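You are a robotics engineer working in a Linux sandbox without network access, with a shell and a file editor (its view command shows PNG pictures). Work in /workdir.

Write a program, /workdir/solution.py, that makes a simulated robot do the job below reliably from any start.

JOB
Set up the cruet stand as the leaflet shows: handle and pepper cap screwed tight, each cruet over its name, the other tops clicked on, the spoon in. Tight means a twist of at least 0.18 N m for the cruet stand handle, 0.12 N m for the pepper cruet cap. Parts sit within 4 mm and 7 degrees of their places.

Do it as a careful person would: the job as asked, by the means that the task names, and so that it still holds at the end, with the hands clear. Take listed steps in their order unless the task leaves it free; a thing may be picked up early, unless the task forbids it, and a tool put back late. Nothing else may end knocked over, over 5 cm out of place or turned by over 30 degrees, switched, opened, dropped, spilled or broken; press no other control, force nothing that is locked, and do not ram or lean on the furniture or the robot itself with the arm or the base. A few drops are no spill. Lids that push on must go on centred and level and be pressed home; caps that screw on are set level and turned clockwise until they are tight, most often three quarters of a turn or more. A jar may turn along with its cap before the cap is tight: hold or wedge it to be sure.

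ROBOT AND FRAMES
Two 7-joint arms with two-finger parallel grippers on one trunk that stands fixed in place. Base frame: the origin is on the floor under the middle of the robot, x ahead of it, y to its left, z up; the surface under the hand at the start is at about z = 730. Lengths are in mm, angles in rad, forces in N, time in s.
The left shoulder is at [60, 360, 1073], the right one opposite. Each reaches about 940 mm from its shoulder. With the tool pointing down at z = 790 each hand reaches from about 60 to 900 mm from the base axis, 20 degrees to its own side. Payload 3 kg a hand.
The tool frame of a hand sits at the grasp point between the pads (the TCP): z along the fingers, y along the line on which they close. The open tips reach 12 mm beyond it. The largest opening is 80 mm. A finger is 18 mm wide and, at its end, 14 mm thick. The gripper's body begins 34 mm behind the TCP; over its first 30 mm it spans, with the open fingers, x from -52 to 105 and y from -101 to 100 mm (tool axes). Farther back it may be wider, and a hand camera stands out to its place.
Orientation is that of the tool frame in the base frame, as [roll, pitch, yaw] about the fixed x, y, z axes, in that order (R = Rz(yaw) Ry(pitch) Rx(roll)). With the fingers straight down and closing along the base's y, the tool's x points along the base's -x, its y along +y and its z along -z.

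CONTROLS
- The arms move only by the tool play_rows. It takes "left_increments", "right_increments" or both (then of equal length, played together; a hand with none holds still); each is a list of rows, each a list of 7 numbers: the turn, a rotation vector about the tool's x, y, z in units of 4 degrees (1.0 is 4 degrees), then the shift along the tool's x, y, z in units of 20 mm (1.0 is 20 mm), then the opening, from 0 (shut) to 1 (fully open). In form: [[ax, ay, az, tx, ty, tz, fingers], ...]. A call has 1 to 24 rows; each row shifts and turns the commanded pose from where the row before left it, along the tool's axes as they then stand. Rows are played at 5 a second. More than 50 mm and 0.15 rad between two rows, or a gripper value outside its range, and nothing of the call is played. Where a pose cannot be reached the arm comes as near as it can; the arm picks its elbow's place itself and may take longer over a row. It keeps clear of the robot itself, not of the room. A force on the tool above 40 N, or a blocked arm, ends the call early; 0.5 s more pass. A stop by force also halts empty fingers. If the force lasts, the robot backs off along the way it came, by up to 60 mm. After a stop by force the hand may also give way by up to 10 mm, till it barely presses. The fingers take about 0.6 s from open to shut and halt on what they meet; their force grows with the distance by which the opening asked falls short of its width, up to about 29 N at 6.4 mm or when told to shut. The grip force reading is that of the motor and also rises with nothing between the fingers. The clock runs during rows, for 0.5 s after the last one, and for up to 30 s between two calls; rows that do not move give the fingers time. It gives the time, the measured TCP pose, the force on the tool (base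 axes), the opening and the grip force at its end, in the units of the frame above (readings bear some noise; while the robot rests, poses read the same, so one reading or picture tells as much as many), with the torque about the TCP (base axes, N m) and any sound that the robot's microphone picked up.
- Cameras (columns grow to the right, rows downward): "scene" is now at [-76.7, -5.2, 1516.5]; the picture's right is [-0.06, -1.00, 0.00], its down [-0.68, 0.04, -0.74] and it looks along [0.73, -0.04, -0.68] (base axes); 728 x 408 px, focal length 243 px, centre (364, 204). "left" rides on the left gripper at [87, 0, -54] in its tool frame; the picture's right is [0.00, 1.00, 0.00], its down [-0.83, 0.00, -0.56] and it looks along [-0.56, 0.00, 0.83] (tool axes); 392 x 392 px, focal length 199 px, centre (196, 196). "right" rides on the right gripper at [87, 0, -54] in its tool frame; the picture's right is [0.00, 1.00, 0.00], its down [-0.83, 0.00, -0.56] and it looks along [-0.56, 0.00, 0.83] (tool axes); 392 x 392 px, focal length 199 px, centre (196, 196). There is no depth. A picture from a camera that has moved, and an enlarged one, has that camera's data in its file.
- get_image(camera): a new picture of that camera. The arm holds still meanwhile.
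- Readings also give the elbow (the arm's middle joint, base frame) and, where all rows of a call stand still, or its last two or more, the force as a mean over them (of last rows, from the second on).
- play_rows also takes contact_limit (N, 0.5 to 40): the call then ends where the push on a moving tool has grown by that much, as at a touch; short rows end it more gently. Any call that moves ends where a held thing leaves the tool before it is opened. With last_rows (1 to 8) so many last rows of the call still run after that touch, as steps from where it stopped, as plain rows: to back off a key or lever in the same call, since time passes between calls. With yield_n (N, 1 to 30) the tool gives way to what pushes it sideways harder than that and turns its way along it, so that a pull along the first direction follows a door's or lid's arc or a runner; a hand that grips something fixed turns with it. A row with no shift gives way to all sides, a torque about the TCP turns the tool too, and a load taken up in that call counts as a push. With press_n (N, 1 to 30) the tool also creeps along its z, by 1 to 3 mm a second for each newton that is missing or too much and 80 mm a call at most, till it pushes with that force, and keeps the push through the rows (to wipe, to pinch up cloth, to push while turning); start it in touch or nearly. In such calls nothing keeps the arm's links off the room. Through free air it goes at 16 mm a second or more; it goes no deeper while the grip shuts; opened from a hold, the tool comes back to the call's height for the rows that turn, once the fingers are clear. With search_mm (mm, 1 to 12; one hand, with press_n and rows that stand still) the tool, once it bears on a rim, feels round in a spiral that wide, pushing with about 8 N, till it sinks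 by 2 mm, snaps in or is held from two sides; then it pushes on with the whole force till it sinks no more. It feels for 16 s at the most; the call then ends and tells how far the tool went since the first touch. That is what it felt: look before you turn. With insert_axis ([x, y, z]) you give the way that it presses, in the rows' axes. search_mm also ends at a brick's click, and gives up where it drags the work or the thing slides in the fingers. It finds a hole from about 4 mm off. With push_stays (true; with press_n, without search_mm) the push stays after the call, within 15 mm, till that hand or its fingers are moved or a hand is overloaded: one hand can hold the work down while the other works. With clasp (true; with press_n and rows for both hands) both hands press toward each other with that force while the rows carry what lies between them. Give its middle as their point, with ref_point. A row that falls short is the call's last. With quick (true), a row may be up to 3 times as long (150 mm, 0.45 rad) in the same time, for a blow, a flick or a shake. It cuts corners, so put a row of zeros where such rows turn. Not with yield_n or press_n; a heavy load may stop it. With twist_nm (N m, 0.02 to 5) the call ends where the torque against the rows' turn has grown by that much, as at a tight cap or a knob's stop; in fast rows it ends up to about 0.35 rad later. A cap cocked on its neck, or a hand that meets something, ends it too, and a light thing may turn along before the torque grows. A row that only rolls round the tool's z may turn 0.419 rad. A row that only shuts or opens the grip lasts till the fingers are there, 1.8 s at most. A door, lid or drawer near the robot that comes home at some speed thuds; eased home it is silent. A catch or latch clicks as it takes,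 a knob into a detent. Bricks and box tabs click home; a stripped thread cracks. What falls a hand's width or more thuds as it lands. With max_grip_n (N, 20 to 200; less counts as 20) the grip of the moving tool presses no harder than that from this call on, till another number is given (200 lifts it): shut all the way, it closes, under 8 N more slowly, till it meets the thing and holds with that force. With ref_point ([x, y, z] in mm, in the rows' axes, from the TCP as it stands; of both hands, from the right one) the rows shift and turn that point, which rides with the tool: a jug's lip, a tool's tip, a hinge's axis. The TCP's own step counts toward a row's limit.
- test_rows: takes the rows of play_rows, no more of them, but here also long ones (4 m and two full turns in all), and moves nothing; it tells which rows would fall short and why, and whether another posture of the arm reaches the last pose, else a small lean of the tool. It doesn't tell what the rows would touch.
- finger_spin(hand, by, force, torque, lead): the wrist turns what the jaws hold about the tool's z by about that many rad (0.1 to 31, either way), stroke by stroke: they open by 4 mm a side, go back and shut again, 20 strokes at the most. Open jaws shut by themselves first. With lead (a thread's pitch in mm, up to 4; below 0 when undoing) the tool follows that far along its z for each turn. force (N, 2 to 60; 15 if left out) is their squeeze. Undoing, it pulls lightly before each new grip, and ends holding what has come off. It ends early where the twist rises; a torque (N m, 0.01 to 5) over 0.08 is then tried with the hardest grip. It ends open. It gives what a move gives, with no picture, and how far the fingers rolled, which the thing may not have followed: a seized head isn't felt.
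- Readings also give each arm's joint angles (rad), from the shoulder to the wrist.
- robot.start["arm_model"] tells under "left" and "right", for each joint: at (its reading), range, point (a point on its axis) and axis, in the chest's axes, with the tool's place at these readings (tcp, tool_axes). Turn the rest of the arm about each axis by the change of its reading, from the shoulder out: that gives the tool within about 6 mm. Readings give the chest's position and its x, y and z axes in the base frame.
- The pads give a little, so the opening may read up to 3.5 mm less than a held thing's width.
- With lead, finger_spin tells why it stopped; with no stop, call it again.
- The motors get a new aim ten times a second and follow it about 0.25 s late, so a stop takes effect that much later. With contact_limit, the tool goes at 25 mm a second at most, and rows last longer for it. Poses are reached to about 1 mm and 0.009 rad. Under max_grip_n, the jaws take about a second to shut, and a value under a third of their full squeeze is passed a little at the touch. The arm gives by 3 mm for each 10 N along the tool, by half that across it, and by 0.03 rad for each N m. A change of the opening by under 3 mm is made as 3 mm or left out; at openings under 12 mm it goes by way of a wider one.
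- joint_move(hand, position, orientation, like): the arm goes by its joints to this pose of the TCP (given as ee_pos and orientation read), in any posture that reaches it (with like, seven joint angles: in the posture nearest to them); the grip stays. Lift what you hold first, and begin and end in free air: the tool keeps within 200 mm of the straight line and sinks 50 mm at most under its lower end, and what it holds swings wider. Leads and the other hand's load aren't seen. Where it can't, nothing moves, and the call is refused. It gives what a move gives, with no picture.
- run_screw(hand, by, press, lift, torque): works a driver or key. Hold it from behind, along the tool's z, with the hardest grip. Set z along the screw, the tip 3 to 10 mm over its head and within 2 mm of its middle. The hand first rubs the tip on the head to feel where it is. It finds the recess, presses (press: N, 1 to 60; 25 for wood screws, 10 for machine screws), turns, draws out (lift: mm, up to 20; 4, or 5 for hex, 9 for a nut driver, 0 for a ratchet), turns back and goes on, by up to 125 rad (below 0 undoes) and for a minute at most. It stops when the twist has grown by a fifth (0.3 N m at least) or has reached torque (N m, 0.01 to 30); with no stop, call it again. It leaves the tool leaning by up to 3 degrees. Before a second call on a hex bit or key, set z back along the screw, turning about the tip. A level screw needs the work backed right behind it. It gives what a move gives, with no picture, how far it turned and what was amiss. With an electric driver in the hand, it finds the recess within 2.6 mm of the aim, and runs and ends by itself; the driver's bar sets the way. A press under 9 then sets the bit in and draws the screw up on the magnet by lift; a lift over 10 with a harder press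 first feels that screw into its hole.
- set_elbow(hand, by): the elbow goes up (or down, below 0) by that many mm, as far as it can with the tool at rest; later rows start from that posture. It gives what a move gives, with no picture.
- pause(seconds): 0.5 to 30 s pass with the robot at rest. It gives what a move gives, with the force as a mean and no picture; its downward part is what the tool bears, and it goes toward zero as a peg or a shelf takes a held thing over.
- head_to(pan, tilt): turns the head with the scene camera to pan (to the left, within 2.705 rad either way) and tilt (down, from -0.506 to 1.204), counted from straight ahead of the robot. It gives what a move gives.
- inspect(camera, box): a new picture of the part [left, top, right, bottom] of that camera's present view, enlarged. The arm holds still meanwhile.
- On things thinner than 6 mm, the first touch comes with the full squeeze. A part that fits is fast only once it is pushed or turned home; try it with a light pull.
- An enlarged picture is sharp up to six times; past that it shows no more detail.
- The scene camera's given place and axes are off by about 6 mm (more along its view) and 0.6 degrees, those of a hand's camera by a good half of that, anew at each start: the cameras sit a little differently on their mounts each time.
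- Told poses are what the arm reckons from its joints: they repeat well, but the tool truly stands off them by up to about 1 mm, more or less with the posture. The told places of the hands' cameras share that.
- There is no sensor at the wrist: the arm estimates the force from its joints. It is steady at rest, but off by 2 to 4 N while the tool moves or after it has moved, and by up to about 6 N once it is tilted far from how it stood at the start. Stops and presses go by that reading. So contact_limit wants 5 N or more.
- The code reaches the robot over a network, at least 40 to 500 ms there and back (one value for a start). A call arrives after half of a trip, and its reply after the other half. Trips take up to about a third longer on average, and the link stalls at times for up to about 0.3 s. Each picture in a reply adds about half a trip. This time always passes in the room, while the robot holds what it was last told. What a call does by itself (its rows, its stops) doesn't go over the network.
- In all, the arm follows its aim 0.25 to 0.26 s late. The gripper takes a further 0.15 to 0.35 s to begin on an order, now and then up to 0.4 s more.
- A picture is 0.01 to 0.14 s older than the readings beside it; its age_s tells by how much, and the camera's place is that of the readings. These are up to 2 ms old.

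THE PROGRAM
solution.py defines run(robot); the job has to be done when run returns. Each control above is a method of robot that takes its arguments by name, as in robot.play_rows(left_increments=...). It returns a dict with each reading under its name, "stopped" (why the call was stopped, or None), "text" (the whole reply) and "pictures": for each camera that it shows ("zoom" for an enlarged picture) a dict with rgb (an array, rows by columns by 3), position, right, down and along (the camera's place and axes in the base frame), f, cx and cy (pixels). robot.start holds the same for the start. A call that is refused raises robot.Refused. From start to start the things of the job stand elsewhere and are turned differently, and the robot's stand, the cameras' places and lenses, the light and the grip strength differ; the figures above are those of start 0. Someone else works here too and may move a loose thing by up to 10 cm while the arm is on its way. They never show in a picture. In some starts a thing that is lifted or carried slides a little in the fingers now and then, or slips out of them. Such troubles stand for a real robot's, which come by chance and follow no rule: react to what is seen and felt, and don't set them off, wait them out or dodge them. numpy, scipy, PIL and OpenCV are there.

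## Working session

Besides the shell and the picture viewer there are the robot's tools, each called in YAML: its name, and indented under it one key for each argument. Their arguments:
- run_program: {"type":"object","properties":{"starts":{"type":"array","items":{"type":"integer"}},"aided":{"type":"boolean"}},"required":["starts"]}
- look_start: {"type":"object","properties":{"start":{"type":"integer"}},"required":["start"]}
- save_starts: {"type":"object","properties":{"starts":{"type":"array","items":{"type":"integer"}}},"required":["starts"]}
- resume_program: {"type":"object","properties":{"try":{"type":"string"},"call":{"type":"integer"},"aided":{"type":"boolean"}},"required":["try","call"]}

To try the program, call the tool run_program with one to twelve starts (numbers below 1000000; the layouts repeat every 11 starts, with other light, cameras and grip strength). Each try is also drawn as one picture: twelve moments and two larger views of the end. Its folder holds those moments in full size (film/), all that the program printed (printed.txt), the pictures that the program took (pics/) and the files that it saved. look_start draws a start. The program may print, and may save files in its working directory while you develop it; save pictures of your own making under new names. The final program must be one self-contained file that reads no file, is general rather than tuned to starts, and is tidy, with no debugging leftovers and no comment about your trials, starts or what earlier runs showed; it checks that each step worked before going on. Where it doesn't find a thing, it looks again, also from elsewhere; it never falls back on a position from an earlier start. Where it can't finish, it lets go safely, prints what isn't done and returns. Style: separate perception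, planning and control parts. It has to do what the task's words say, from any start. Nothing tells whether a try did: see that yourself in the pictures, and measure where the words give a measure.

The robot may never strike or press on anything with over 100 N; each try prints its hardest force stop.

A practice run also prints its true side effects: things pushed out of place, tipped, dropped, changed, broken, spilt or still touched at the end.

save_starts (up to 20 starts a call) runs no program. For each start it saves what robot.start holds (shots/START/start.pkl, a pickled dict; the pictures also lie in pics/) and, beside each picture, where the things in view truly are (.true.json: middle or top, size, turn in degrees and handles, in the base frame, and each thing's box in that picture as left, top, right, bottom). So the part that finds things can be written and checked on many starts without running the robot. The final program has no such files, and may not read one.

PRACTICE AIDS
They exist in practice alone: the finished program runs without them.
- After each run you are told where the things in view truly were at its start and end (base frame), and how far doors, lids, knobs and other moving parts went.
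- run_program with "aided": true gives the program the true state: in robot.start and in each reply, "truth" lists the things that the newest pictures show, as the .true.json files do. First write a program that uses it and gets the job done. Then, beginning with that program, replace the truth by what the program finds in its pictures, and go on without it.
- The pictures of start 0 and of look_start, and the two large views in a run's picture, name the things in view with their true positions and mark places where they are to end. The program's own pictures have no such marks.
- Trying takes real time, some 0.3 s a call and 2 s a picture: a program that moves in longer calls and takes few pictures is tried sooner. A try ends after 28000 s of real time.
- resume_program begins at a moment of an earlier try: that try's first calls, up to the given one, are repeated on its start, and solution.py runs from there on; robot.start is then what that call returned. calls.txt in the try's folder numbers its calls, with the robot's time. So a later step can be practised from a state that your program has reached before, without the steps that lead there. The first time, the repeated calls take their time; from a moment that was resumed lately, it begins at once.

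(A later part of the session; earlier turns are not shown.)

```bash
cd /workdir && for r in 044_start137 044_start138; do echo $r; grep -E "=====|slide_stand|track base|sits_already|is_seated|DUG|MISHAP" runs/$r/log.txt | awk '/track base/{s=$NF; if(s!=p) print "      base", s; p=s; next} {print substr($0,1,150)}' | grep -A12 -E "slide_stand|sits_already" | head -130; done | cut -c1-130 | head -220
```

```text
044_start137
slide_stand base left [735.4 112.  799.9] az-179 l0 r0 -> [645.4 112.  799.9] az-179 l0 r0 [265s]
slide_stand base left [647.2 113.9 800.2] az-179 l0 r0 -> [735.1 112.5 800.2] az-179 l0 r0 [356s]
DUG True
   is_seated frame True s0.46 seen 2670 off [-0.1  0.2  1.4] 1.4 err [0.2 0.4 0. ] t0/0 y1/92@0
===== mount the handle () call 319 [453s]
slide_stand frame left [733.1 112.4 810. ] az-179 l0 r0 -> [690.7  70.  810. ] az-179 l0 r0 [455s]
slide_stand frame left [691.6  71.3 811.3] az-89 l0 r0 -> [735.1 112.5 811.3] az-89 l0 r0 [545s]
DUG True
!!!!! MISHAP forced drop
===== mount the handle () call 458 [667s]
sits_already handle [667s]
   is_seated handle False s0.45 seen 519 off [ 0.3 -0.  -0.8] 1.5 err [  0.7   0.3 -69.2] t0/0 y126/133@0
!!!!! MISHAP no way was found to handle the handle
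===== mount the handle () call 601 [867s]
sits_already handle [867s]
   is_seated handle False s0.45 seen 519 off [ 0.3  0.6 -0.5] 1.4 err [ -10.7   37.7 -121.7] t90/0 y-73/133@0
slide_stand frame left [733.7 104.6 808.9] az-89 l0 r0 -> [733.7  44.6 808.9] az-89 l0 r0 [924s]
!!!!! MISHAP the left hand fell short: stopped in row 4 (left hand): the force on the tool passed its limit at 40 N (the readings 
===== mount the handle () call 650 [953s]
sits_already handle [953s]
   is_seated handle False s0.45 seen 524 off [ 0.4  1.2 -0.5] 1.7 err [  7.6  58.  -82.1] t64/0 y34/133@0
!!!!! MISHAP the handle was not found
===== mount the handle () call 799 [1125s]
sits_already handle [1125s]
   is_seated handle True s0.45 seen 519 off [ 0.3  1.4 -0.8] 1.7 err [ 0.4  0.4 -1.1] t0/0 y126/133@0
===== tighten the handle () call 807 [1135s]
===== set the cap on () call 892 [1299s]
   is_seated pepper cap True s0.57 seen 349 off [-0.9  0.3  0.8] 1.2 err [-0.8  0.5  0.3] t0/0 y-57/62@0
===== tighten the cap () call 993 [1435s]
===== mount the oil cruet () call 1065 [1601s]
      base y-1/-91@0
!!!!! MISHAP forced drop
===== mount the oil cruet () call 1160 [1754s]
sits_already oil cruet [1754s]
   is_seated oil cruet False s0.45 seen 421 off [0.2 0.4 0.3] 0.9 err [  1.2   0.6 -13.8] t0/0 y-44/-166@0
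   is_seated oil cruet True s0.44 seen 472 off [ 0.3  0.2 -0. ] 2.1 err [-0.1  0.4  0.7] t0/0 y-1/-153@0
===== mount the vinegar cruet () call 1215 [1828s]
slide_stand handle left [735.  112.7 921.7] az-86 l0 r0 -> [682.   59.7 921.7] az-86 l0 r0 [1829s]
      base y-4/-95@0
slide_stand handle left [681.1  58.2 921.1] az-90 l0 r0 -> [735.  112.4 921.1] az-90 l0 r0 [1916s]
      base y-5/-95@0
      base y-8/-99@0
DUG True
      base y-9/-99@0
   is_seated vinegar cruet True s0.46 seen 479 off [-0.9 -1.1  0.1] 1.4 err [1.4 1.2 1. ] t0/0 y-9/84@0
===== mount the pepper cruet () call 1346 [2020s]
   is_seated pepper cruet True s0.39 seen 643 off [0.9 0.5 0.4] 1.1 err [-1.6  0.6  0.6] t0/0 y-9/-89@0
===== mount the mustard cruet () call 1395 [2117s]
      base y-8/-99@0
      base y-9/-99@0
   is_seated mustard cruet True s0.57 seen 397 off [-0.3  0.1  0.8] 1.1 err [0.5 0.9 1.5] t0/0 y-9/-45@0
===== mount the oil stopper () call 1445 [2203s]
--
sits_already oil stopper [2385s]
   is_seated oil stopper True s0.69 seen 245 off [0.6 0.6 1. ] 1.3 err [-0.4  1.1 -1. ] t0/0 y-8/75@0
===== click the oil stopper on () call 1539 [2403s]
===== mount the vinegar stopper () call 1556 [2433s]
   is_seated vinegar stopper True s0.62 seen 226 off [-0.4  0.   0.7] 0.8 err [ 0.4 -0.2  1.6] t0/0 y-8/-106@0
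===== mount the mustard lid () call 1606 [2519s]
!!!!! MISHAP forced drop
===== mount the mustard lid () call 1677 [2680s]
sits_already mustard lid [2680s]
   is_seated mustard lid True s0.68 seen 449 off [0.1 0.9 0.7] 1.2 err [ 0.6 -0.4  1. ] t0/0 y-8/-68@0
===== click the mustard lid on () call 1685 [2697s]
===== mount the spoon () call 1700 [2718s]
slide_stand handle left [735.5 115.9 922.6] az-93 l40 r180 -> [825.5 115.9 922.6] az-93 l40 r180 [2720s]
      base y-11/-102@0
slide_stand handle left [827.9 115.8 920.3] az-96 l40 r180 -> [735.2 114.4 920.3] az-96 l40 r180 [2808s]
      base y-14/-105@0
DUG True
      base y-15/-105@0
   is_seated spoon True s0.52 seen 218 off [0.7 0.1 0.6] 0.9 err [-1.8 -1.2  1.4] t0/0 y-15/117@0
===== check the stand () call 1828 [2941s]
044_start138
slide_stand base left [743.2  40.8 798.8] az-90 l0 r0 -> [653.2  40.8 798.8] az-90 l0 r0 [222s]
      base y-0/-90@0
!!!!! MISHAP the left grip is 18 mm wide instead of 11
===== mount the frame () call 181 [259s]
sits_already frame [259s]
   is_seated frame False s0.13 seen 2830 off [ 1.8 -0.1 -1.7] 2.5 err [-1.4  0.3  0.4] t0/0 y70/160@0
      base y0/-90@0
   is_seated frame True s0.45 seen 2673 off [ 0.1 -0.4  1.6] 1.7 err [-0.9  0.3 -0.3] t0/0 y0/-180@0
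===== mount the handle () call 235 [338s]
slide_stand frame left [741.8  39.3 809.6] az0 l10 r180 -> [805.5 102.9 809.6] az0 l10 r180 [340s]
      base y-0/-90@0
slide_stand frame left [808.  105.  809.6] az-90 l10 r180 -> [742.7  41.9 809.6] az-90 l10 r180 [431s]
      base y0/-90@0
DUG True
!!!!! MISHAP forced drop
===== mount the handle () call 402 [586s]
sits_already handle [586s]
      base y-0/-90@0
   is_seated handle False s0.21 seen 511 off [-0.5 -0.3  0.7] 2.2 err [33.4 77.8 49.5] t0/92 y125/63@0
slide_stand frame left [740.   41.  812.5] az-0 l20 r180 -> [830.   41.  812.5] az-0 l20 r180 [627s]
      base y0/-90@0
slide_stand frame left [829.1  42.1 811.9] az0 l20 r180 -> [743.7  40.6 811.9] az0 l20 r180 [707s]
      base y1/-89@0
      base y2/-89@0
      base y1/-89@0
   is_seated handle True s0.40 seen 731 off [2.6 1.  0.7] 2.9 err [-1.2  1.9 -0.8] t0/0 y126/119@0
===== tighten the handle () call 591 [846s]
===== set the cap on () call 697 [1033s]
   is_seated pepper cap True s0.48 seen 346 off [0.3 0.5 1.1] 1.3 err [-0.4 -0.4 -0.1] t0/0 y75/65@0
===== tighten the cap () call 798 [1160s]
===== mount the oil cruet () call 882 [1330s]
      base y-1/-91@0
!!!!! MISHAP forced drop
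===== mount the oil cruet () call 944 [1432s]
sits_already oil cruet [1432s]
   is_seated oil cruet True s0.51 seen 466 off [ 0.5  0.7 -0.1] 1.4 err [-1.7 -0.8  0.3] t0/0 y-1/-133@0
===== mount the vinegar cruet () call 952 [1444s]
slide_stand handle left [741.6  41.6 921.1] az-100 l20 r180 -> [741.6 -18.4 921.1] az-100 l20 r180 [1446s]
      base y-4/-95@0
slide_stand handle left [744.5 -15.6 920.6] az-103 l20 r180 -> [742.9  41.6 920.6] az-103 l20 r180 [1527s]
      base y-5/-95@0
      base y-8/-99@0
DUG True
      base y-9/-99@0
      base y-10/-99@0
   is_seated vinegar cruet True s0.63 seen 374 off [-0.8 -0.8 -0.1] 1.7 err [-0.3  1.3  0.4] t0/0 y-10/-16@0
===== mount the pepper cruet () call 1081 [1629s]
      base y-9/-99@0
   is_seated pepper cruet True s0.39 seen 644 off [ 2.4  2.6 -0.1] 3.5 err [ 0.  -2.   0.7] t0/0 y-9/8@0
===== mount the mustard cruet () call 1130 [1724s]
      base y-10/-99@0
      base y-9/-99@0
--
sits_already oil stopper [1952s]
      base y-10/-99@0
   is_seated oil stopper True s0.67 seen 244 off [0.7 0.3 0.4] 1.1 err [-1.6 -0.2 -1.6] t0/0 y-10/88@0
===== click the oil stopper on () call 1247 [1969s]
      base y-9/-99@0
===== mount the vinegar stopper () call 1264 [1998s]
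      base y-10/-99@0
   is_seated vinegar stopper True s0.66 seen 220 off [-0.7 -0.9  1.6] 1.9 err [-0.6 -0.3  1.8] t0/0 y-10/-119@0
===== mount the mustard lid () call 1313 [2084s]
      base y-9/-99@0
!!!!! MISHAP forced drop
===== mount the mustard lid () call 1367 [2224s]
sits_already mustard lid [2224s]
   is_seated mustard lid True s0.70 seen 450 off [0.9 1.  1.1] 1.8 err [-2.  -0.9  0.1] t0/0 y-9/-67@0
===== click the mustard lid on () call 1378 [2247s]
===== mount the spoon () call 1394 [2271s]
slide_stand handle right [740.7  36.6 922.4] az72 l50 r180 -> [830.7  36.6 922.4] az72 l50 r180 [2272s]
      base y-10/-99@0
      base y-13/-103@0
slide_stand handle right [833.   35.6 919.8] az69 l50 r180 -> [741.8  38.5 919.8] az69 l50 r180 [2363s]
      base y-17/-107@0
DUG True
      base y-16/-107@0
      base y-17/-107@0
   is_seated spoon True s0.63 seen 169 off [1.  0.  0.2] 1.0 err [-2.1 -1.   0.2] t0/0 y-17/-11@0
===== check the stand () call 1521 [2496s]
```

```bash
cd /workdir && ls && ls src dev && wc -l src/* && cat src/f_handling.py
```

```text
data
dev
mont.py
pics
runs
shots
solution.py
src
start0
tmp
dev:
base0.py
bench.py
build.py
drops.py
ed.py
exp0.py
hook_dig.py
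kin0.py
kin_old.py
l.sh
lg.sh
lib.py
meas.py
ov.py
tail.py

src:
a_geometry.py
b_parts.py
c_perception.py
d_planning.py
e_control.py
f_handling.py
g_job.py
   347 src/a_geometry.py
   142 src/b_parts.py
   562 src/c_perception.py
   529 src/d_planning.py
   202 src/e_control.py
   453 src/f_handling.py
   217 src/g_job.py
  2452 total

# =============================================================================
# Handling: looking for things, taking them and putting them in place
# =============================================================================

SEARCH_ORDER = ("frame", "mustard lid", "oil stopper", "vinegar stopper", "oil cruet",
                "vinegar cruet", "handle", "spoon", "mustard cruet", "pepper cap", "pepper cruet")
FIRST_LIFT = 30.0
OVERRUN = 20.0      # how much deeper than expected a hand feels for the touch


class Handler:
    """Joins perception, planning and control into checked actions; a failed check is a Mishap."""

    def __init__(self, robot):
        link = Link(robot)
        self.arms = {hand: Arm(link, hand) for hand in HANDS}
        self.planner, self.scene = Planner(robot.start), Scene()
        self.parked, self.close_ups = set(), []

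    # ---- getting about

    def arm(self, hand):
        """The arm of a hand, once the other one is out of its way."""
        self.park(*(other for other in HANDS if other != hand))
        self.parked.discard(hand)
        return self.arms[hand]

    def park(self, *hands):
        for hand in [hand for hand in hands if hand not in self.parked]:
            self.swing(self.arms[hand], placed(pointing(0, 20, 180), (500, HANDS[hand] * 450, 1150)))
            self.parked.add(hand)

    def ways(self, arm, start, end):
        return self.planner.crossings(arm.hand, start, end, arm.width, self.scene.obstacles(),
                                      self.scene.load(arm.hand))

    def swing(self, arm, pose, then=None):
        """Rises and goes by the joints to a high pose, in a posture that suits the next one."""
        kinematics, high = self.planner.arms[arm.hand], self.planner.staging(arm.hand, arm.tool)
        above = raised(arm.tool, high[2, 3] - arm.tool[2, 3])
        arm.try_way(next(self.ways(arm, arm.tool, high), [above, high]))
        if arm.tool[2, 3] < high[2, 3] - 60:
            arm.swing(high, kinematics.best(high, arm.joints)[0][0])
        near = arm.joints if then is None else kinematics.best(then)[0][0]
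        joints = kinematics.best(pose, near)[0][0]
        if not arm.swing(pose, joints):
            for stop, posture in self.planner.stops(arm.hand, arm.joints, joints, self.scene):
                arm.swing(stop, posture)
            if not (arm.swing(pose, joints) or arm.swing(pose)):
                self.planner.shunned.append((arm.hand, pose if then is None else then))
                raise Mishap(f"the {arm.hand} arm found no way by its joints")

    def travel(self, arm, goal, *then):
        """Takes a hand over everything to a pose, in a posture that can go on to further poses."""
        kinematics, high = self.planner.arms[arm.hand], self.planner.staging(arm.hand, goal)
        lowest = min((goal, *then), key=lambda pose: pose[2, 3])
        onward = [*then, goal, *next(self.ways(arm, goal, high), [])]
        for afresh in (False, True):
            if afresh:
                self.swing(arm, high, lowest)
            elif not kinematics.keeps_posture(arm.joints, arm.tool, goal):
                continue
            way = next((way for way in islice(self.ways(arm, arm.tool, goal), 2)
                        if arm.can_follow(way + onward * (not afresh) + list(then) * afresh)), None)
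            if way:
                arm.follow(way)
                if afresh or kinematics.room(arm.joints) > 0.12:
                    return
        self.planner.shunned.append((arm.hand, lowest))
        raise Mishap(f"the {arm.hand} arm found no way")

    # ---- looking

    def look(self, arm, point, radius):
        return arm.look(point, radius, self.scene.load(arm.hand))

    def get_bearings(self, attempt):
        """Finds base, board and leaflet from high up, and calibrates both cameras on the base."""
        scene, views = self.scene, []
        for hand, side in HANDS.items():
            arm, place = self.arms[hand], (640 - 50 * attempt, side * (300 - 30 * attempt), 1150)
            self.swing(arm, placed(pointing(0, 20, 180), place))
            views.append(self.look(arm, np.array([place[0], 0, TABLE_HEIGHT]), 1000))
            arm.follow([placed(pointing(0, 55, 180), place)])
            views.append(self.look(arm, np.array([place[0], 0, TABLE_HEIGHT]), 1000))
        self.parked.clear()
        scene.poses.clear()
        base = find_large("base", views[::2], [], ((450, -350), (1000, 350)),
                          TABLE_HEIGHT + BOARD_THICKNESS)
        for view in views[::2]:
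            alone = fit(Body(BASE, base.pose), [view], [], LEVEL, (12,) + FAR) if base.support else base
            if alone.support < STAND_SUPPORT:
                raise Mishap("the base was not found")
            balance(view.camera, view, alone.pose)
        for name, centre, reach in (("board", 0 * X, 160), ("leaflet", 240 * X, 160)):
            found = find_large(name, views, [], square(base.pose[:3, 3] + centre, reach), TABLE_HEIGHT)
            if found.support < LEAST_SUPPORT:
                raise Mishap(f"the {name} was not found")
            scene.poses[name] = found.pose @ turn(UP, 180 * (found.pose[0, 0] < 0))
        scene.poses["base"] = base.pose
        floor = np.mean([self.calibrate(hand) for hand in HANDS])
        for name, level in (("base", 0), ("board", BOARD_THICKNESS), ("leaflet", BOARD_THICKNESS)):
            scene.poses[name][2, 3] = floor - level
            if level:
                scene.poses[name] = fit(scene.body(name), views, [], LEVEL, (10,) + FAR).pose

    def calibrate(self, hand):
        """Calibrates a hand's camera, and gives the height of the board's top."""
        scene, arm = self.scene, self.arm(hand)
        for _ in range(3):
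            middle, views = scene.poses["base"][:3, 3] + PLATE * UP, []
            poses = calibration_poses(arm.camera, HANDS[hand], middle)
            for pose in compress(poses, self.planner.workable(hand, poses, 80, scene.obstacles())):
                self.travel(arm, pose)
                views.append(self.look(arm, middle, 85))
            if len(views) > 4:
                base = fit(scene.body("base"), views[:1], [], LEVEL, (12,) + FAR).pose
                balance(arm.camera, views[0], base)
                base, agreed = calibrate(arm.camera, views, base)
                if agreed:
                    scene.poses["base"] = base
                    return base[2, 3]
            arm.camera.error, arm.camera.gain = np.eye(4), np.ones(3, np.float32)
            self.find_stand(hand)
        raise Mishap(f"the {hand} camera could not be calibrated")

    def survey(self, names, margin=0):
        """Pictures the whole board and its surroundings, and searches there for parts."""
        scene, views = self.scene, []
        middle = scene.poses["board"][:3, 3] + BOARD_THICKNESS * UP
        for hand, side in HANDS.items():
            arm, attitude = self.arm(hand), pointing(0, 25, 180)
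            for x, y in ((-20 - margin, 330), (-70 + margin / 2, 70)):
                eye = middle + (x, side * y, 470)
                self.travel(arm, placed(attitude, eye - (attitude @ arm.camera.mount)[:3, 3]))
                views += [self.look(arm, middle + (x, side * y, 0), 160 + margin)
                          for x, y in product((-110, 150), (110, 380))]
        scene.refit_board(views)
        if not scene.track("base", views):
            scene.find_stand(views)
        region = middle[:2] - (230, 480) - margin, middle[:2] + (260, 480) + margin
        for name in names:
            scene.poses.pop(name, None)
        for name in names:
            scene.find(name, views, region)

    def overview(self, point, radius, hand=None):
        """Two pictures of a place from above."""
        scene = self.scene
        hands = sorted(HANDS, key=lambda one: 120 * (one in self.parked) - HANDS[one] * point[1])
        for hand in [scene.held.hand] if scene.held else [hand] if hand else hands:
            arm = self.arms[hand]
            for poses in overview_poses(arm.camera, point):
                if self.planner.workable(hand, poses, 80, scene.obstacles()).all():
                    views = []
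                    for pose in sorted(poses, key=lambda one: np.linalg.norm(one - arm.tool)):
                        self.travel(self.arm(hand), pose)
                        views.append(self.look(arm, point, radius))
                    return views
        raise Mishap("no hand can look there")

    def find_stand(self, hand=None):
        views = self.overview(self.scene.centre("base"), 200, hand)
        if not self.scene.find_stand(views):
            raise Mishap("the stand was not found")
        self.scene.notice_strays(views)

    def study(self, name):
        """Finds a loose part anew, and its neighbours if they have moved; gives the pictures."""
        scene = self.scene
        for margin in (0, 0, 40, 80):
            if name not in scene.poses:
                self.survey([name], margin)
            if name in scene.poses:
                centre = scene.centre(name)
                views = self.overview(centre, 150)
                if not scene.find(name, self.close_ups + views, square(centre, 140), leaning=True):
                    del scene.poses[name]
                elif np.linalg.norm(scene.centre(name) - centre) < 40:
                    for other in scene.loose():
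                        if other != name and not scene.still_there(other, views):
                            scene.find(other, views, square(scene.centre(other), 130))
                    return views
        raise Mishap(f"the {name} was not found")

    # ---- taking and leaving

    def reach_for(self, move, views):
        """Brings the open fingers round a part, with two more looks at it on the way.

        If those speak against going on, they are kept for the next search.
        """
        scene, arm, name = self.scene, self.arm(move.hand), move.name
        part, planned, ready = scene.parts[name], scene.poses[name], drawn_back(move.source, RUN_UP)
        arm.open_to(move.width + 2 * PLAY)
        self.travel(arm, raised(ready, 85), ready, move.source, raised(move.source, 90))
        self.close_ups = []
        for pose in (raised(ready, 85), ready):
            arm.follow([pose])
            self.close_ups.append(self.look(arm, scene.centre(name), part.shape.radius + 20))
            if not scene.refit(name, views + self.close_ups):
                raise Mishap(f"the {name} is no longer where it was")
        tool = carried_along(part, move.source, planned, scene.poses[name])
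        if (hand_gaps(tool[None], arm.opening, scene.obstacles(name))[0] < 1
                or scene.looks_otherwise(name, views + self.close_ups)):
            raise Mishap(f"the {name} lies otherwise than it seemed")
        self.close_ups = []
        arm.follow([drawn_back(tool, RUN_UP - 10), drawn_back(tool, 8)], 5, contact_limit=8)
        arm.follow([tool], 4, contact_limit=8)
        return tool

    def lift(self, arm, name, width, tool):
        """Shuts the fingers on a part and lifts it a little; sets it back if it slips."""
        scene = self.scene
        arm.shut_on(width)
        scene.hold(name, arm.hand, width, inverse(tool) @ scene.poses[name])
        try:
            arm.follow([raised(tool, FIRST_LIFT)], 8)
            self.check_load(arm)
        except Mishap:
            if not arm.empty:
                arm.feel(tool)
            arm.open_to(max(width, arm.width) + 2 * PLAY)
            scene.drop(tool)
            raise

    def pick_up(self, move, views):
        self.lift(self.arms[move.hand], move.name, move.width, self.reach_for(move, views))

    def check_load(self, arm):
        """Makes sure that the part is still in the hand, and finds how it sits there."""
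        held = self.scene.held
        arm.check_width(held.width)
        shape = self.scene.parts[held.name].shape
        centre = carry(arm.tool @ held.grip, shape.centre)
        self.scene.refit_held(self.look(arm, centre, shape.radius + 25))

    def let_go(self, arm):
        """Opens the fingers and draws the hand back along them."""
        held, tool = self.scene.held, arm.tool
        self.scene.poses[held.name], self.scene.held = tool @ held.grip, None
        arm.open_to(held.width + 2 * PLAY)
        arm.follow([drawn_back(tool, RUN_UP)], 10)

    def put_down(self, move):
        if not move:
            raise Mishap(f"no spot was found for the {self.scene.held.name}")
        arm, tool = self.arms[move.hand], move.target
        self.travel(arm, raised(tool, 40), tool, drawn_back(tool, RUN_UP))
        self.check_load(arm)
        tool = carried_along(self.scene.parts[move.name], tool, tool @ self.scene.held.grip,
                             move.station.pose)
        arm.try_way([raised(tool, 12)], 5, contact_limit=8)
        arm.feel(raised(tool, -DROPS[1] - OVERRUN))
        if arm.tool[2, 3] > tool[2, 3] + 3:
            arm.feel(raised(tool, -DROPS[1] - OVERRUN))
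        self.let_go(arm)

    def aim(self, arm, views, tool, evidence):
        """Looks at the stand and the held part, and gives the tool's pose for the part's seat."""
        scene, name = self.scene, self.scene.held.name
        host = scene.parts[name].host
        arm.check_width(scene.held.width)
        views.append(self.look(arm, scene.seat(name)[:3, 3], 75 if host in scene.on_stand else 55))
        scene.refit_held(views[-1], evidence)
        if not scene.track_host(host, views):
            raise Mishap(f"the {host} is no longer where it was")
        return carried_along(scene.parts[name], tool, tool @ scene.held.grip, scene.seat(name))

    def sink(self, arm, tool):
        """Lowers the held part by feel toward the tool's pose, and tells whether it went in."""
        name = self.scene.held.name
        depth = self.scene.parts[name].depth
        for _ in range(3):
            if not arm.feel(raised(tool, -OVERRUN)):
                raise Mishap(f"there is nothing under the {name}")
            short = arm.tool[2, 3] - tool[2, 3]
            if short < max(depth / 3, 7.5):
                return True
            if short > depth - 6:
                break
        return False

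    def insert(self, move, radius, evidence):
        """Aims the held part at its seat and tries it there, then at a radius round it."""
        arm, tool, lift, views = self.arms[move.hand], move.target, move.station.lift, []
        entry, hover, above = (shift(offset) for offset in lift[1:4])
        self.travel(arm, above @ tool, hover @ tool, entry @ tool, tool, drawn_back(tool, RUN_UP))
        for offset in (hover, entry):
            tool = self.aim(arm, views, tool, evidence)
            arm.follow([offset @ tool], 10)
        tool = self.aim(arm, views, tool, evidence)
        arm.link.sounds = ""
        for aside in [0 * X, *turn(UP, range(0, 360, 60))[:, :3, 0] * radius]:
            arm.follow([entry @ shift(aside) @ tool], 3)
            if self.sink(arm, shift(aside) @ tool):
                return True
            arm.follow([entry @ shift(aside) @ tool], 5)
        return False

    def draw_stand_nearer(self, arm):
        """Slides the stand by the held handle, if no hand could turn that where it stands."""
        slide = self.planner.slide_nearer(self.scene)
        if slide.any():
            arm.follow([shift(slide) @ arm.tool], 4)
            self.scene.move_stand(shift(slide) @ self.scene.poses["base"])

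    def slide_stand(self, move):
        """Grips the stand, takes most of its weight and slides it over the board."""
        scene, arm, views = self.scene, self.arm(move.hand), []
        grasp, ready = inverse(scene.poses[move.name]) @ move.source, drawn_back(move.source, RUN_UP)
        arm.open_to(move.width + 3 * PLAY)
        self.travel(arm, raised(ready, 85), ready, move.source, move.target)
        for pose in (raised(ready, 85), ready):
            arm.follow([pose])
            views.append(self.look(arm, scene.centre("base"), 90))
            if not scene.track("base", views):
                raise Mishap("the stand is no longer where it was")
        tool, slide = scene.poses[move.name] @ grasp, move.target @ inverse(move.source)
        arm.follow([drawn_back(tool, RUN_UP - 10), tool], 4, contact_limit=8)
        arm.shut_on(move.width)
        arm.follow([raised(tool, 4), slide @ raised(tool, 4), slide @ tool], 3)
        scene.move_stand(slide @ scene.poses["base"])
        arm.open_to(move.width + 3 * PLAY)
        ready = drawn_back(arm.tool, RUN_UP)
        arm.follow([ready, raised(ready, 85)], 10)
        if not scene.track("base", [self.look(arm, scene.centre("base"), 90)]):
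            raise Mishap("the stand did not follow the hand")

    def centre_stand(self):
        """Slides the stand toward the board's middle, and tells whether it had to and could."""
        scene = self.scene
        offset = (scene.poses["board"] - scene.poses["base"])[:3, 3] * (1, 1, 0)
        slide = self.planner.free_part(scene, offset)
        move = np.linalg.norm(slide) > 20 and self.planner.sliding(scene, slide)
        if move:
            self.slide_stand(move)
        return bool(move)

    def dig_out(self, name):
        """Slides the stand off a part that it hems in, takes that into the open and slides it back."""
        scene = self.scene
        move, middle = self.planner.making_way(name, scene), scene.centre("board")
        if move:
            self.slide_stand(move)
            spots = partial(self.planner.open_spots, name, scene, middle, scene.centre("base"))
            self.put_down(self.bring(name, spots, stand_stays=True))
            self.centre_stand()
        return bool(move)

    def press_home(self, move):
        """Pushes on a seated top with the shut fingers, and tells whether it was heard to snap."""
        scene, arm, tool = self.scene, self.arm(move.hand), move.target
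        entry, hover, above = (shift(offset) for offset in move.station.lift[1:4])
        arm.open_to(0)
        self.travel(arm, above @ tool, hover @ tool, entry @ tool, tool)
        views = [self.look(arm, scene.centre(move.name), 75)]
        arm.follow([hover @ tool], 10)
        views.append(self.look(arm, scene.centre(move.name), 75))
        if not scene.track_host(move.name, views):
            raise Mishap("the stand is no longer where it was")
        tool = shift((scene.poses[move.name] - move.station.pose)[:3, 3]) @ tool
        arm.follow([entry @ tool], 5, contact_limit=8)
        arm.link.sounds = ""
        snapped = arm.feel(raised(tool, -8)) and arm.click()
        arm.follow([entry @ tool, hover @ tool, above @ tool], 8)
        return snapped

    def check_seat(self, arm, name):
        """Looks at a part that has just been left on its seat, and again from above if in doubt."""
        scene, host = self.scene, self.scene.parts[name].host
        views = [self.look(arm, scene.centre(name), 70)]
        arm.follow([raised(arm.tool, 85)])
        views.append(self.look(arm, scene.centre(name), 70))
        if not (scene.track_host(host, views) and scene.is_seated(name, views, 3)):
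            views = self.overview(scene.centre(name), 120)
            if not (scene.track_host(host, views) and scene.is_seated(name, views, 6)):
                raise Mishap(f"the {name} does not sit in its place")

    def sits_already(self, name):
        """Whether a lost part shows at its seat: plainly, or at least while it is nowhere else."""
        scene = self.scene
        views = self.overview(scene.seat(name)[:3, 3], 150)
        return scene.track_host(scene.parts[name].host, views) and scene.is_seated(
            name, views, 3, PLAIN_SUPPORT if name in scene.poses else STAND_SUPPORT)

    def bring(self, name, stations, stand_stays=False):
        """Takes a part, by way of other spots if need be, and gives the move to one of the stations."""
        for _ in range(8):
            views = self.study(name)
            wanted = stations()
            move = wanted and self.planner.next_move(name, self.scene, wanted)
            if not move:
                if stand_stays or not (self.centre_stand() or self.dig_out(name)):
                    raise Mishap(f"no way was found to handle the {name}")
                continue
            self.pick_up(move, views)
            landing = move.target @ self.scene.held.grip
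            if apart(PARTS[move.name].shape, landing, move.station.pose) > 2.5:
                move = self.planner.transfer(move.name, self.scene, [move.station]) or move
            if any(move.station is station for station in wanted):
                return move
            self.put_down(move)
        raise Mishap(f"the {name} did not get there")

    def recover(self):
        """After a mishap: frees the hands, finds the stand again and lays down what is held."""
        scene = self.scene
        if "board" not in scene.poses or "base" not in scene.poses:
            return
        for hand in [hand for hand in HANDS if hand not in self.parked]:
            arm = self.arms[hand]
            arm.rest()
            if scene.load(hand) and arm.empty:
                scene.drop(arm.tool)
            if scene.load(hand):
                scene.held = scene.held._replace(width=arm.width + 1)
            else:
                arm.open_to(max(arm.opening, arm.width + 2 * PLAY * (not arm.opening)))
            arm.try_way(self.planner.escape(hand, arm.tool, arm.width, scene.obstacles(),
                                            scene.load(hand), scene.centre("base")), 5, contact_limit=10)
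        self.find_stand()
        self.lay_aside()

    def lay_aside(self):
        scene = self.scene
        if scene.held:
            self.check_load(self.arms[scene.held.hand])
            self.put_down(self.planner.clearing(scene.held.name, scene, scene.centre("base")))

    def lower_anywhere(self, arm):
        """Lowers the held part, just as it hangs, onto the nearest free part of the board."""
        scene, part = self.scene, self.scene.parts[self.scene.held.name]
        centre = carry(arm.tool @ scene.held.grip, part.shape.centre)
        spots = self.planner.spots(part, scene.poses["board"], scene.obstacles(),
                                   lambda places: -np.linalg.norm(places - centre, axis=1) / 3)
        for spot in islice(spots, 1):
            tool = shift(carry(spot.pose, part.shape.centre) - centre) @ arm.tool
            arm.try_way(next(self.ways(arm, arm.tool, raised(tool, 60)), [arm.tool]), contact_limit=10)
        arm.feel(placed(arm.tool, arm.tool[:3, 3] * (1, 1, 0) + TABLE_HEIGHT * UP))
        self.let_go(arm)

    def retire(self):
        """Sets down whatever is still held, and takes both hands out of the way."""
        with suppress(Mishap):
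            self.lay_aside()
        for hand, arm in self.arms.items():
            with suppress(Mishap):
                if self.scene.load(hand):
                    self.lower_anywhere(arm)
            with suppress(Mishap):
                self.park(hand)
```

```bash
cd /workdir && cat src/g_job.py && cat src/b_parts.py
```

```text
# =============================================================================
# The job
# =============================================================================

HANDLE_TWIST, CAP_TWIST = 0.18, 0.12    # N m asked for
SURE, SPARE = 0.05, 0.10                # N m on top: what has to be read, and what is aimed at
HANDLE_TURN = 1095.0                    # about how far the handle's thread runs
BOW_WIDTH, CAP_WIDTH, CRUET_WIDTH = 7.6, 34.0, 38.0
ATTEMPTS, PATIENCE = 6, 20              # mishaps that may happen in one step, and in all


class Job:
    """The steps in their order; one that fails its check is tried again."""

    def __init__(self, robot):
        self.handler = Handler(robot)
        self.scene, self.planner = self.handler.scene, self.handler.planner
        self.done, self.failures = set(), Counter()

    def steps(self):
        steps = {"find the things": self.look_round, "make room": self.make_room}
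        for name in ORDER:
            steps[f"mount the {name}"] = partial(self.mount, name)
            if name == "handle":
                steps.update({"tighten the handle": self.tighten_handle,
                              "set the cap on": self.set_cap_on, "tighten the cap": self.tighten_cap})
            if name in TOPS:
                steps[f"click the {name} on"] = partial(self.click_on, name)
        return {**steps, "check the stand": self.review}

    def look_round(self):
        self.handler.get_bearings(self.failures["find the things"] % 3)
        self.handler.survey(SEARCH_ORDER)

    def make_room(self):
        """Brings forward what the stand would hem in later."""
        handler, scene = self.handler, self.scene
        for name in list(self.planner.hemmed_in(scene)):
            views = handler.study(name)
            move = self.planner.clearing(name, scene, scene.centre("base"))
            if move:
                handler.pick_up(move, views)
                handler.put_down(move)

    def seat_of(self, name):
        scene, part = self.scene, self.scene.parts[name]
        return [seat_station(part, scene.poses[part.host], scene.centre("base"))]

    def set_on(self, name):
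        """Takes a part to its seat, gets it in, lets go and checks that it stays."""
        handler = self.handler
        move = handler.bring(name, partial(self.seat_of, name))
        if not (handler.insert(move, 1.6, CLEAR_EVIDENCE) or handler.insert(move, 3.0, SOME_EVIDENCE)):
            raise Mishap(f"the {name} would not go on")
        arm = handler.arms[move.hand]
        if name in TOPS and arm.click():
            self.done.add(f"click the {name} on")
        if name == "handle":
            handler.draw_stand_nearer(arm)
        handler.let_go(arm)
        handler.check_seat(arm, name)

    def mount(self, name):
        if not (self.failures[f"mount the {name}"] and self.handler.sits_already(name)):
            self.set_on(name)
        self.scene.on_stand.append(name)

    def click_on(self, name):
        """For a top that did not snap while it was held."""
        move = self.planner.pressing(name, self.scene, *self.seat_of(name))
        if not (move and self.handler.press_home(move)):
            raise Mishap(f"the {name} was not heard to snap")

    def over_bow(self, hand):
        """A hand's pose on the handle's bow, and how far its wrist can turn on from there."""
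        room = (heading(self.scene.poses["handle"][:3, 0]) - STROKE_ENDS[hand] - 75) % 180 + 75
        point = carry(self.scene.seat("handle"), BOW_GRIP * UP)
        return placed(pointing(STROKE_ENDS[hand] + room, 0), point), room

    def tighten_handle(self):
        """Turns the bow from above, stroke by stroke, and by small steps once it may be seated."""
        handler, scene = self.handler, self.scene
        _, hand = self.planner.turner(carry(scene.seat("handle"), BOW_GRIP * UP))
        arm, (tool, room) = handler.arm(hand), self.over_bow(hand)
        arm.open_to(62)
        handler.travel(arm, raised(tool, 40), *(tool @ turn(UP, np.linspace(0, room, 4))))
        if not scene.track("base", [handler.look(arm, scene.centre("base"), 90)]):
            raise Mishap("the stand is no longer where it was")
        ahead, rose, torque = HANDLE_TURN, False, 0
        while torque < HANDLE_TWIST + SURE:
            if ahead < -HANDLE_TURN:
                raise Mishap("the handle did not get tight")
            tool, room = self.over_bow(hand)
            arm.twist(arm.wrist_room - room, 20)
            arm.follow([tool], 8, contact_limit=8)
            if rose or -60 < ahead < 3:
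                torque = arm.twist_home(BOW_WIDTH, HANDLE_TWIST + SPARE, 15)
                rose = torque > 0.08
            else:
                rose = arm.stroke(BOW_WIDTH, min(180, room, ahead if ahead > 0 else 180))
            ahead -= max(room - arm.wrist_room, 20 * rose)
            scene.poses["handle"] = placed(turn(UP, heading(arm.tool[:3, 0])),
                                           scene.seat("handle")[:3, 3])
        scene.poses["handle"] = raised(scene.poses["handle"], -3)
        arm.follow([raised(arm.tool, 40)], 15)

    def stand_free(self):
        """Gets the pepper cruet to stand where a hand can work on it from above; gives pictures."""
        handler, scene, name = self.handler, self.scene, "pepper cruet"
        for _ in range(3):
            views = handler.study(name)
            if self.planner.open_above(scene.poses[name], scene):
                return views
            handler.put_down(handler.bring(name, partial(self.planner.capping_spots, scene)))
        raise Mishap("the pepper cruet does not stand free")

    def set_cap_on(self):
        self.stand_free()
        self.set_on("pepper cap")
        self.scene.parts["pepper cruet"] = LOOSELY_CAPPED
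        del self.scene.poses["pepper cap"]

    def lift_by_cap(self):
        """Gives the cap its first turn with the right hand, and holds the cruet up by it."""
        handler, scene, name = self.handler, self.scene, "pepper cruet"
        arm, views = handler.arms["right"], self.stand_free()
        tool = handler.reach_for(Move(name, "right", CAP_WIDTH, from_above(scene.poses[name])), views)
        arm.stroke(CAP_WIDTH, CAP_STROKE)
        tool = placed(arm.tool, tool[:3, 3] - UP)
        arm.follow([tool], 4)
        handler.lift(arm, name, CAP_WIDTH, tool)
        meeting = self.planner.meeting(scene.held.grip, scene.obstacles())
        if meeting is None:
            raise Mishap("the hands have no room to meet")
        handler.travel(arm, meeting)
        handler.check_load(arm)

    def screw_cap(self):
        """Screws the cap home while the left hand holds the cruet; the right one takes it back."""
        arm, scene = self.handler.arms["right"], self.scene
        try:
            for _ in range(4):
                arm.open_to(CAP_WIDTH + 2 * PLAY)
                arm.spin(CAP_TWIST + SPARE)
                scene.parts["pepper cruet"] = CAPPED
                if arm.twist_home(CAP_WIDTH, CAP_TWIST + SPARE) > CAP_TWIST + SURE:
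                    return self.done.add("tighten the cap")
            raise Mishap("the cap did not get tight")
        finally:
            arm.open_to(0)
            arm.rest()
            grip = inverse(arm.tool) @ scene.poses["pepper cruet"]
            scene.hold("pepper cruet", "right", CAP_WIDTH, grip)

    def tighten_cap(self):
        """Tightens the cap between both hands, since the light cruet would turn along with it."""
        handler, scene, name = self.handler, self.scene, "pepper cruet"
        left, right = handler.arms["left"], handler.arms["right"]
        self.lift_by_cap()
        grip = side_grip(scene.poses[name])
        away = raised(drawn_back(grip, 200), 50)
        left.open_to(70)
        handler.swing(left, away, grip)
        handler.parked.discard("left")
        try:
            left.follow([drawn_back(grip, 70)])
            left.follow([grip], 5, contact_limit=8)
            left.open_to(0)
            left.rest()
            if left.empty and not right.empty:
                scene.uncap()
                self.done.remove("set the cap on")
            left.check_width(CRUET_WIDTH)
            self.screw_cap()
        finally:
            left.open_to(70)
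            left.try_way([drawn_back(left.tool, 70), away])
            handler.park("left")
        handler.check_load(right)
        handler.put_down(self.planner.transfer(name, scene, self.seat_of(name), at_once=False)
                         or self.planner.clearing(name, scene, scene.centre("base")))

    def review(self):
        self.handler.find_stand()
        if len(self.scene.on_stand) <= len(ORDER):
            raise Mishap("a part has left its place")

    def open_goals(self):
        """The steps that are not done yet, or have come undone."""
        for name in set(ORDER) - set(self.scene.on_stand):
            self.done -= {f"mount the {name}", f"tighten the {name}"}
        return [goal for goal in self.steps() if goal not in self.done]

    def run(self):
        troubled = False
        while goals := self.open_goals():
            if self.failures[goals[0]] >= ATTEMPTS or self.failures.total() >= PATIENCE:
                print("Not done:", "; ".join(goals))
                break
            try:
                if troubled:
                    self.handler.recover()
                else:
                    self.steps()[goals[0]]()
                    self.done.add(goals[0])
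                troubled = False
            except Mishap as mishap:
                print(f"While trying to {goals[0]}: {mishap}.")
                troubled = True
                self.failures[goals[0]] += 1
        self.handler.retire()


def run(robot):
    Job(robot).run()


# =============================================================================
# The things of the job, and the gripper
# =============================================================================

PITCH = 28.28           # each name lies this far from the post, along and across the base
PLATE = 14.0            # height of the base's plate
BOARD_THICKNESS = 12.0
TABLE_HEIGHT = 730.0    # roughly; the pictures tell it exactly
CRUETS = ("oil cruet", "vinegar cruet", "pepper cruet", "mustard cruet")
TOPS = ("oil stopper", "vinegar stopper", "mustard lid")
ORDER = ("frame", "handle", *CRUETS, *TOPS, "spoon")
NAMES = {"oil cruet": (YELLOW, 1, 1), "pepper cruet": (BLACK, 1, -1),
         "mustard cruet": (CREAM, -1, 1), "vinegar cruet": (RED, -1, -1)}


def spot(radius, colour, x, y, z):
    return Turned([(radius + 0.5, 0, STEEL), (radius, 0, colour), (0, 0)], shift(x, y, z))


def cruet(colour, band, level, *glass):
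    filling = Turned([(0, 3, colour), (level, 3), (level, 40, CLEAR), (19.1, 40, band),
                      (19.1, 50, CLEAR), (level, 50, colour), (0, 50)])
    return filling, Turned([(0, 0, CLEAR), (17.5, 0), (19, 1.5), (19, 52), *glass])


def stopper(colour, *head):
    return Turned([(0, 0, colour), (4.5, 0), (6.15, 1.7), (6.15, 12), (10, 12), (10, 14.5),
                   (5, 15.5), *head])


def cap(z=0.0):
    holes = [(0, 0)] + [(5.5 * np.cos(a), 5.5 * np.sin(a)) for a in np.arange(6) * np.pi / 3]
    return (Turned([(0, 12, STEEL), (14, 12), (14, 0), (17, 0), (17, 14), (15.5, 19.5),
                    (12, 23.5), (8, 26), (0, 26)], shift(0, 0, z)),
            *(spot(1.2, BLACK, x, y, z + 26) for x, y in holes))


def holder(inner, outer, height, x, y):
    return Turned([(inner, 0, WOOD), (outer, 0), (outer, height), (inner, height), (inner, 0)],
                  shift(x, y, BOARD_THICKNESS))


BOTTLE_NECK = (10.5, 68), (10.5, 84), (7.7, 84), (6.5, 82.5), (6.5, 68), (0, 68)
PEPPER = cruet(GREY, JET, 18.6, (13.5, 58), (13.5, 70), (0, 70))
RING = [(19.7, 0, STEEL), (23.5, 0), (23.5, 7.2), (20.7, 7.2), (19.7, 6.2), (19.7, 0)]
BOW = [(19.4 + 3.8 * np.cos(a), 3.8 * np.sin(a), STEEL) for a in np.linspace(0, 2 * np.pi, 13)]

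BASE = Shape(
    Turned([(0, 0, STEEL), (74, 0), (74, 6), (69, PLATE), (12, PLATE), (7.5, 22), (7.5, 38),
            (9, 45), (0, 45)]),
    Block((-5.5, -5.5, 45), (5.5, 5.5, 65), STEEL),
    Turned([(0, 65, STEEL), (3, 65), (3, 80), (0, 80)]),
    *(spot(17.85, colour, i * PITCH, j * PITCH, PLATE + 0.3) for colour, i, j in NAMES.values()))
TABLE = Shape(Block((-600, -900, -40), (600, 900, 0)))
BOARD = Shape(Block((-150, -370, 0), (150, 370, BOARD_THICKNESS), BAIZE))
HOLDERS = Shape(holder(6.5, 14, 12, -60, 150), holder(6.5, 14, 12, -60, 220),
                holder(14.5, 20, 8, -60, -150), holder(6, 13, 44, -60, -310),
                holder(0, 2.5, 14, 100, -145))
LEAFLET = Shape(Block((0, -210, 0), (4, 210, 303), CREAM, turn(Y, 28.6)),
                Block((0, -210, 0), (20, 210, 303), None, turn(Y, 28.6)),
                Block((0, -210, 0), (190, 210, 2), CREAM))

# anchor: a point deep in the part's colour.  bands: (from, to, radius) where it may be gripped.
# host and seat: what it goes on, and where.  depth: how far it goes in.
# tilts: how it usually rests.  spins: the sides from which it can be gripped.
# length: for a grip from end to end.  grain: how coarse the search for it may be.
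Part = namedtuple("Part", "shape colour anchor tilts bands host seat depth spins length grain",
                  defaults=[(), None, None, 0, range(0, 360, 15), 0, 1])


def on_name(name, shape, anchor, *bands):
    _, i, j = NAMES[name]
    return Part(Shape(*shape, is_round=True, vagueness=0.3), shape[0].colours[0], anchor, (0, 90), bands,
                "base", shift(i * PITCH, j * PITCH, PLATE), 40)


PARTS = {
    "board": Part(BOARD, BAIZE, (0, 0, 0), (0,), grain=7),
    "leaflet": Part(LEAFLET, CREAM, (0, 0, 0), (0,), grain=6),
    "base": Part(BASE, YELLOW, (PITCH + 10, PITCH, PLATE), (0,), [(46, 65, 5.5)],
                 spins=(0, 90, 180, 270)),
    "frame": Part(
        Shape(*(Block((5.8, -10.3, 0), (10.3, 10.3, 21), STEEL, turn(UP, 90 * k)) for k in range(4)),
              *(Turned(RING, shift(i * PITCH, j * PITCH, 0)) for _, i, j in NAMES.values()),
              vagueness=0.4),
        STEEL, (0, 8, 20), (0,), [(12, 21, 10.3)], "base", shift(0, 0, 45), 35, (0, 90, 180, 270)),
    "handle": Part(
        Shape(Turned([(0, 0, STEEL), (9, 0), (9, 22), (6.2, 28), (4.9, 36), (4.9, 55), (7.5, 66),
                      (3, 75), (0, 75)]),
              Turned(BOW, shift(0, 0, 92) @ turn(X, 90)), vagueness=0.5),
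        STEEL, (0, 0, 12), (92,), [(1, 22, 9), (34, 56, 4.9)], "base",
        shift(0, 0, 68) @ turn(UP, 125), 12, (90, 270)),
    "oil cruet": on_name("oil cruet", cruet(YELLOW, YELLOW, 16.5, *BOTTLE_NECK), (0, 0, 40),
                         (2, 52, 19.1), (68, 84, 10.5)),
    "vinegar cruet": on_name("vinegar cruet", cruet(RED, RED, 16.5, *BOTTLE_NECK), (0, 0, 40),
                             (2, 52, 19.1), (68, 84, 10.5)),
    "pepper cruet": on_name("pepper cruet", PEPPER, (0, 0, 40), (2, 52, 19.1), (58, 70, 13.5)),
    "mustard cruet": on_name(
        "mustard cruet", [Turned([(0, 0, CREAM), (17.5, 0), (19, 1.5), (19, 64), (15.5, 64),
                                  (14.5, 63, CLEAR), (14.5, 5), (0, 5)])], (17, 0, 60), (2, 64, 19)),
    "oil stopper": Part(
        Shape(stopper(YELLOW, (8.7, 18.5), (11.5, 24.5), (11.5, 31), (6, 37), (0, 37)),
              is_round=True),
        YELLOW, (0, 0, 27), (82, 0, 180), [(24.5, 31, 11.5), (1.7, 9, 6.15)], "oil cruet",
        shift(0, 0, 72), 12, length=37),
    "vinegar stopper": Part(
        Shape(stopper(RED, (10.5, 19), (10.5, 29), (2, 43), (0, 43)), is_round=True),
        RED, (0, 0, 24), (91, 0), [(19, 29, 10.5), (1.7, 9, 6.15)], "vinegar cruet",
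        shift(0, 0, 72), 12, length=43),
    "pepper cap": Part(Shape(*cap(), vagueness=0.7), STEEL, (10, 0, 23), (0, 90), [(0, 14, 17)],
                       "pepper cruet", shift(0, 0, 66), 4),
    "mustard lid": Part(
        Shape(Turned([(5.2, 0, BLUE), (13, 0), (14, 1), (14, 5), (19, 5), (19, 14), (17, 16),
                      (7, 16), (5.2, 14.2), (5.2, 0)]), is_round=True),
        BLUE, (12, 0, 10), (0, 90, 180), [(5, 14, 19)], "mustard cruet", shift(0, 0, 59), 5),
    "spoon": Part(
        Shape(Turned([(0, 0, STEEL), (1.5, 0), (4.2, 5), (4.2, 10), (1.7, 18), (1.7, 34),
                      (4.8, 37), (4.8, 42.5, CREAM), (8.5, 42.5), (8.5, 44.5), (6.4, 47),
                      (6.8, 64), (3, 68), (0, 68)]), is_round=True),
        CREAM, (0, 0, 55), (95,), [(47, 64, 6.7), (17, 33, 2.2), (4, 11, 4.2)], "mustard lid",
        shift(0, 0, -26.5), 42.5),
}
LOOSELY_CAPPED, CAPPED = (
    PARTS["pepper cruet"]._replace(shape=Shape(*PEPPER, *cap(z), is_round=True, vagueness=0.4),
                                   bands=[(2, 52, 19.1), (z, z + 14, 17)]) for z in (65, 60))
BY_THE_BOW = PARTS["handle"]._replace(bands=[(107, 115, 3.8)], spins=(0, 180))

# In the tool frame; the finger is the one on the +y side, with its pad at y = 0.
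FINGER = Shape(Block((-9, 0, -6), (9, 14, 12), BLACK), Block((-10, 0.5, -14), (10, 20, -6), BLACK),
               Block((-10.5, 1, -34), (10.5, 27, -14), BLACK))
PALM = Shape(Block((-21, -101, -70), (21, 101, -34), CREAM), Block((-32, -101, -107), (32, 101, -70)),
             Block((-52, -17, -77), (0, 17, -43)), Block((70, -20, -80), (105, 20, -45)),
             Block((0, -10, -100), (80, 10, -70)), Block((-44, -90, -165), (44, 90, -107)))


def gripper_bodies(tool, opening):
    return [Body(PALM, tool), *(Body(FINGER, tool @ turn(UP, side) @ shift(0, opening / 2, 0))
                                for side in (0, 180))]
```

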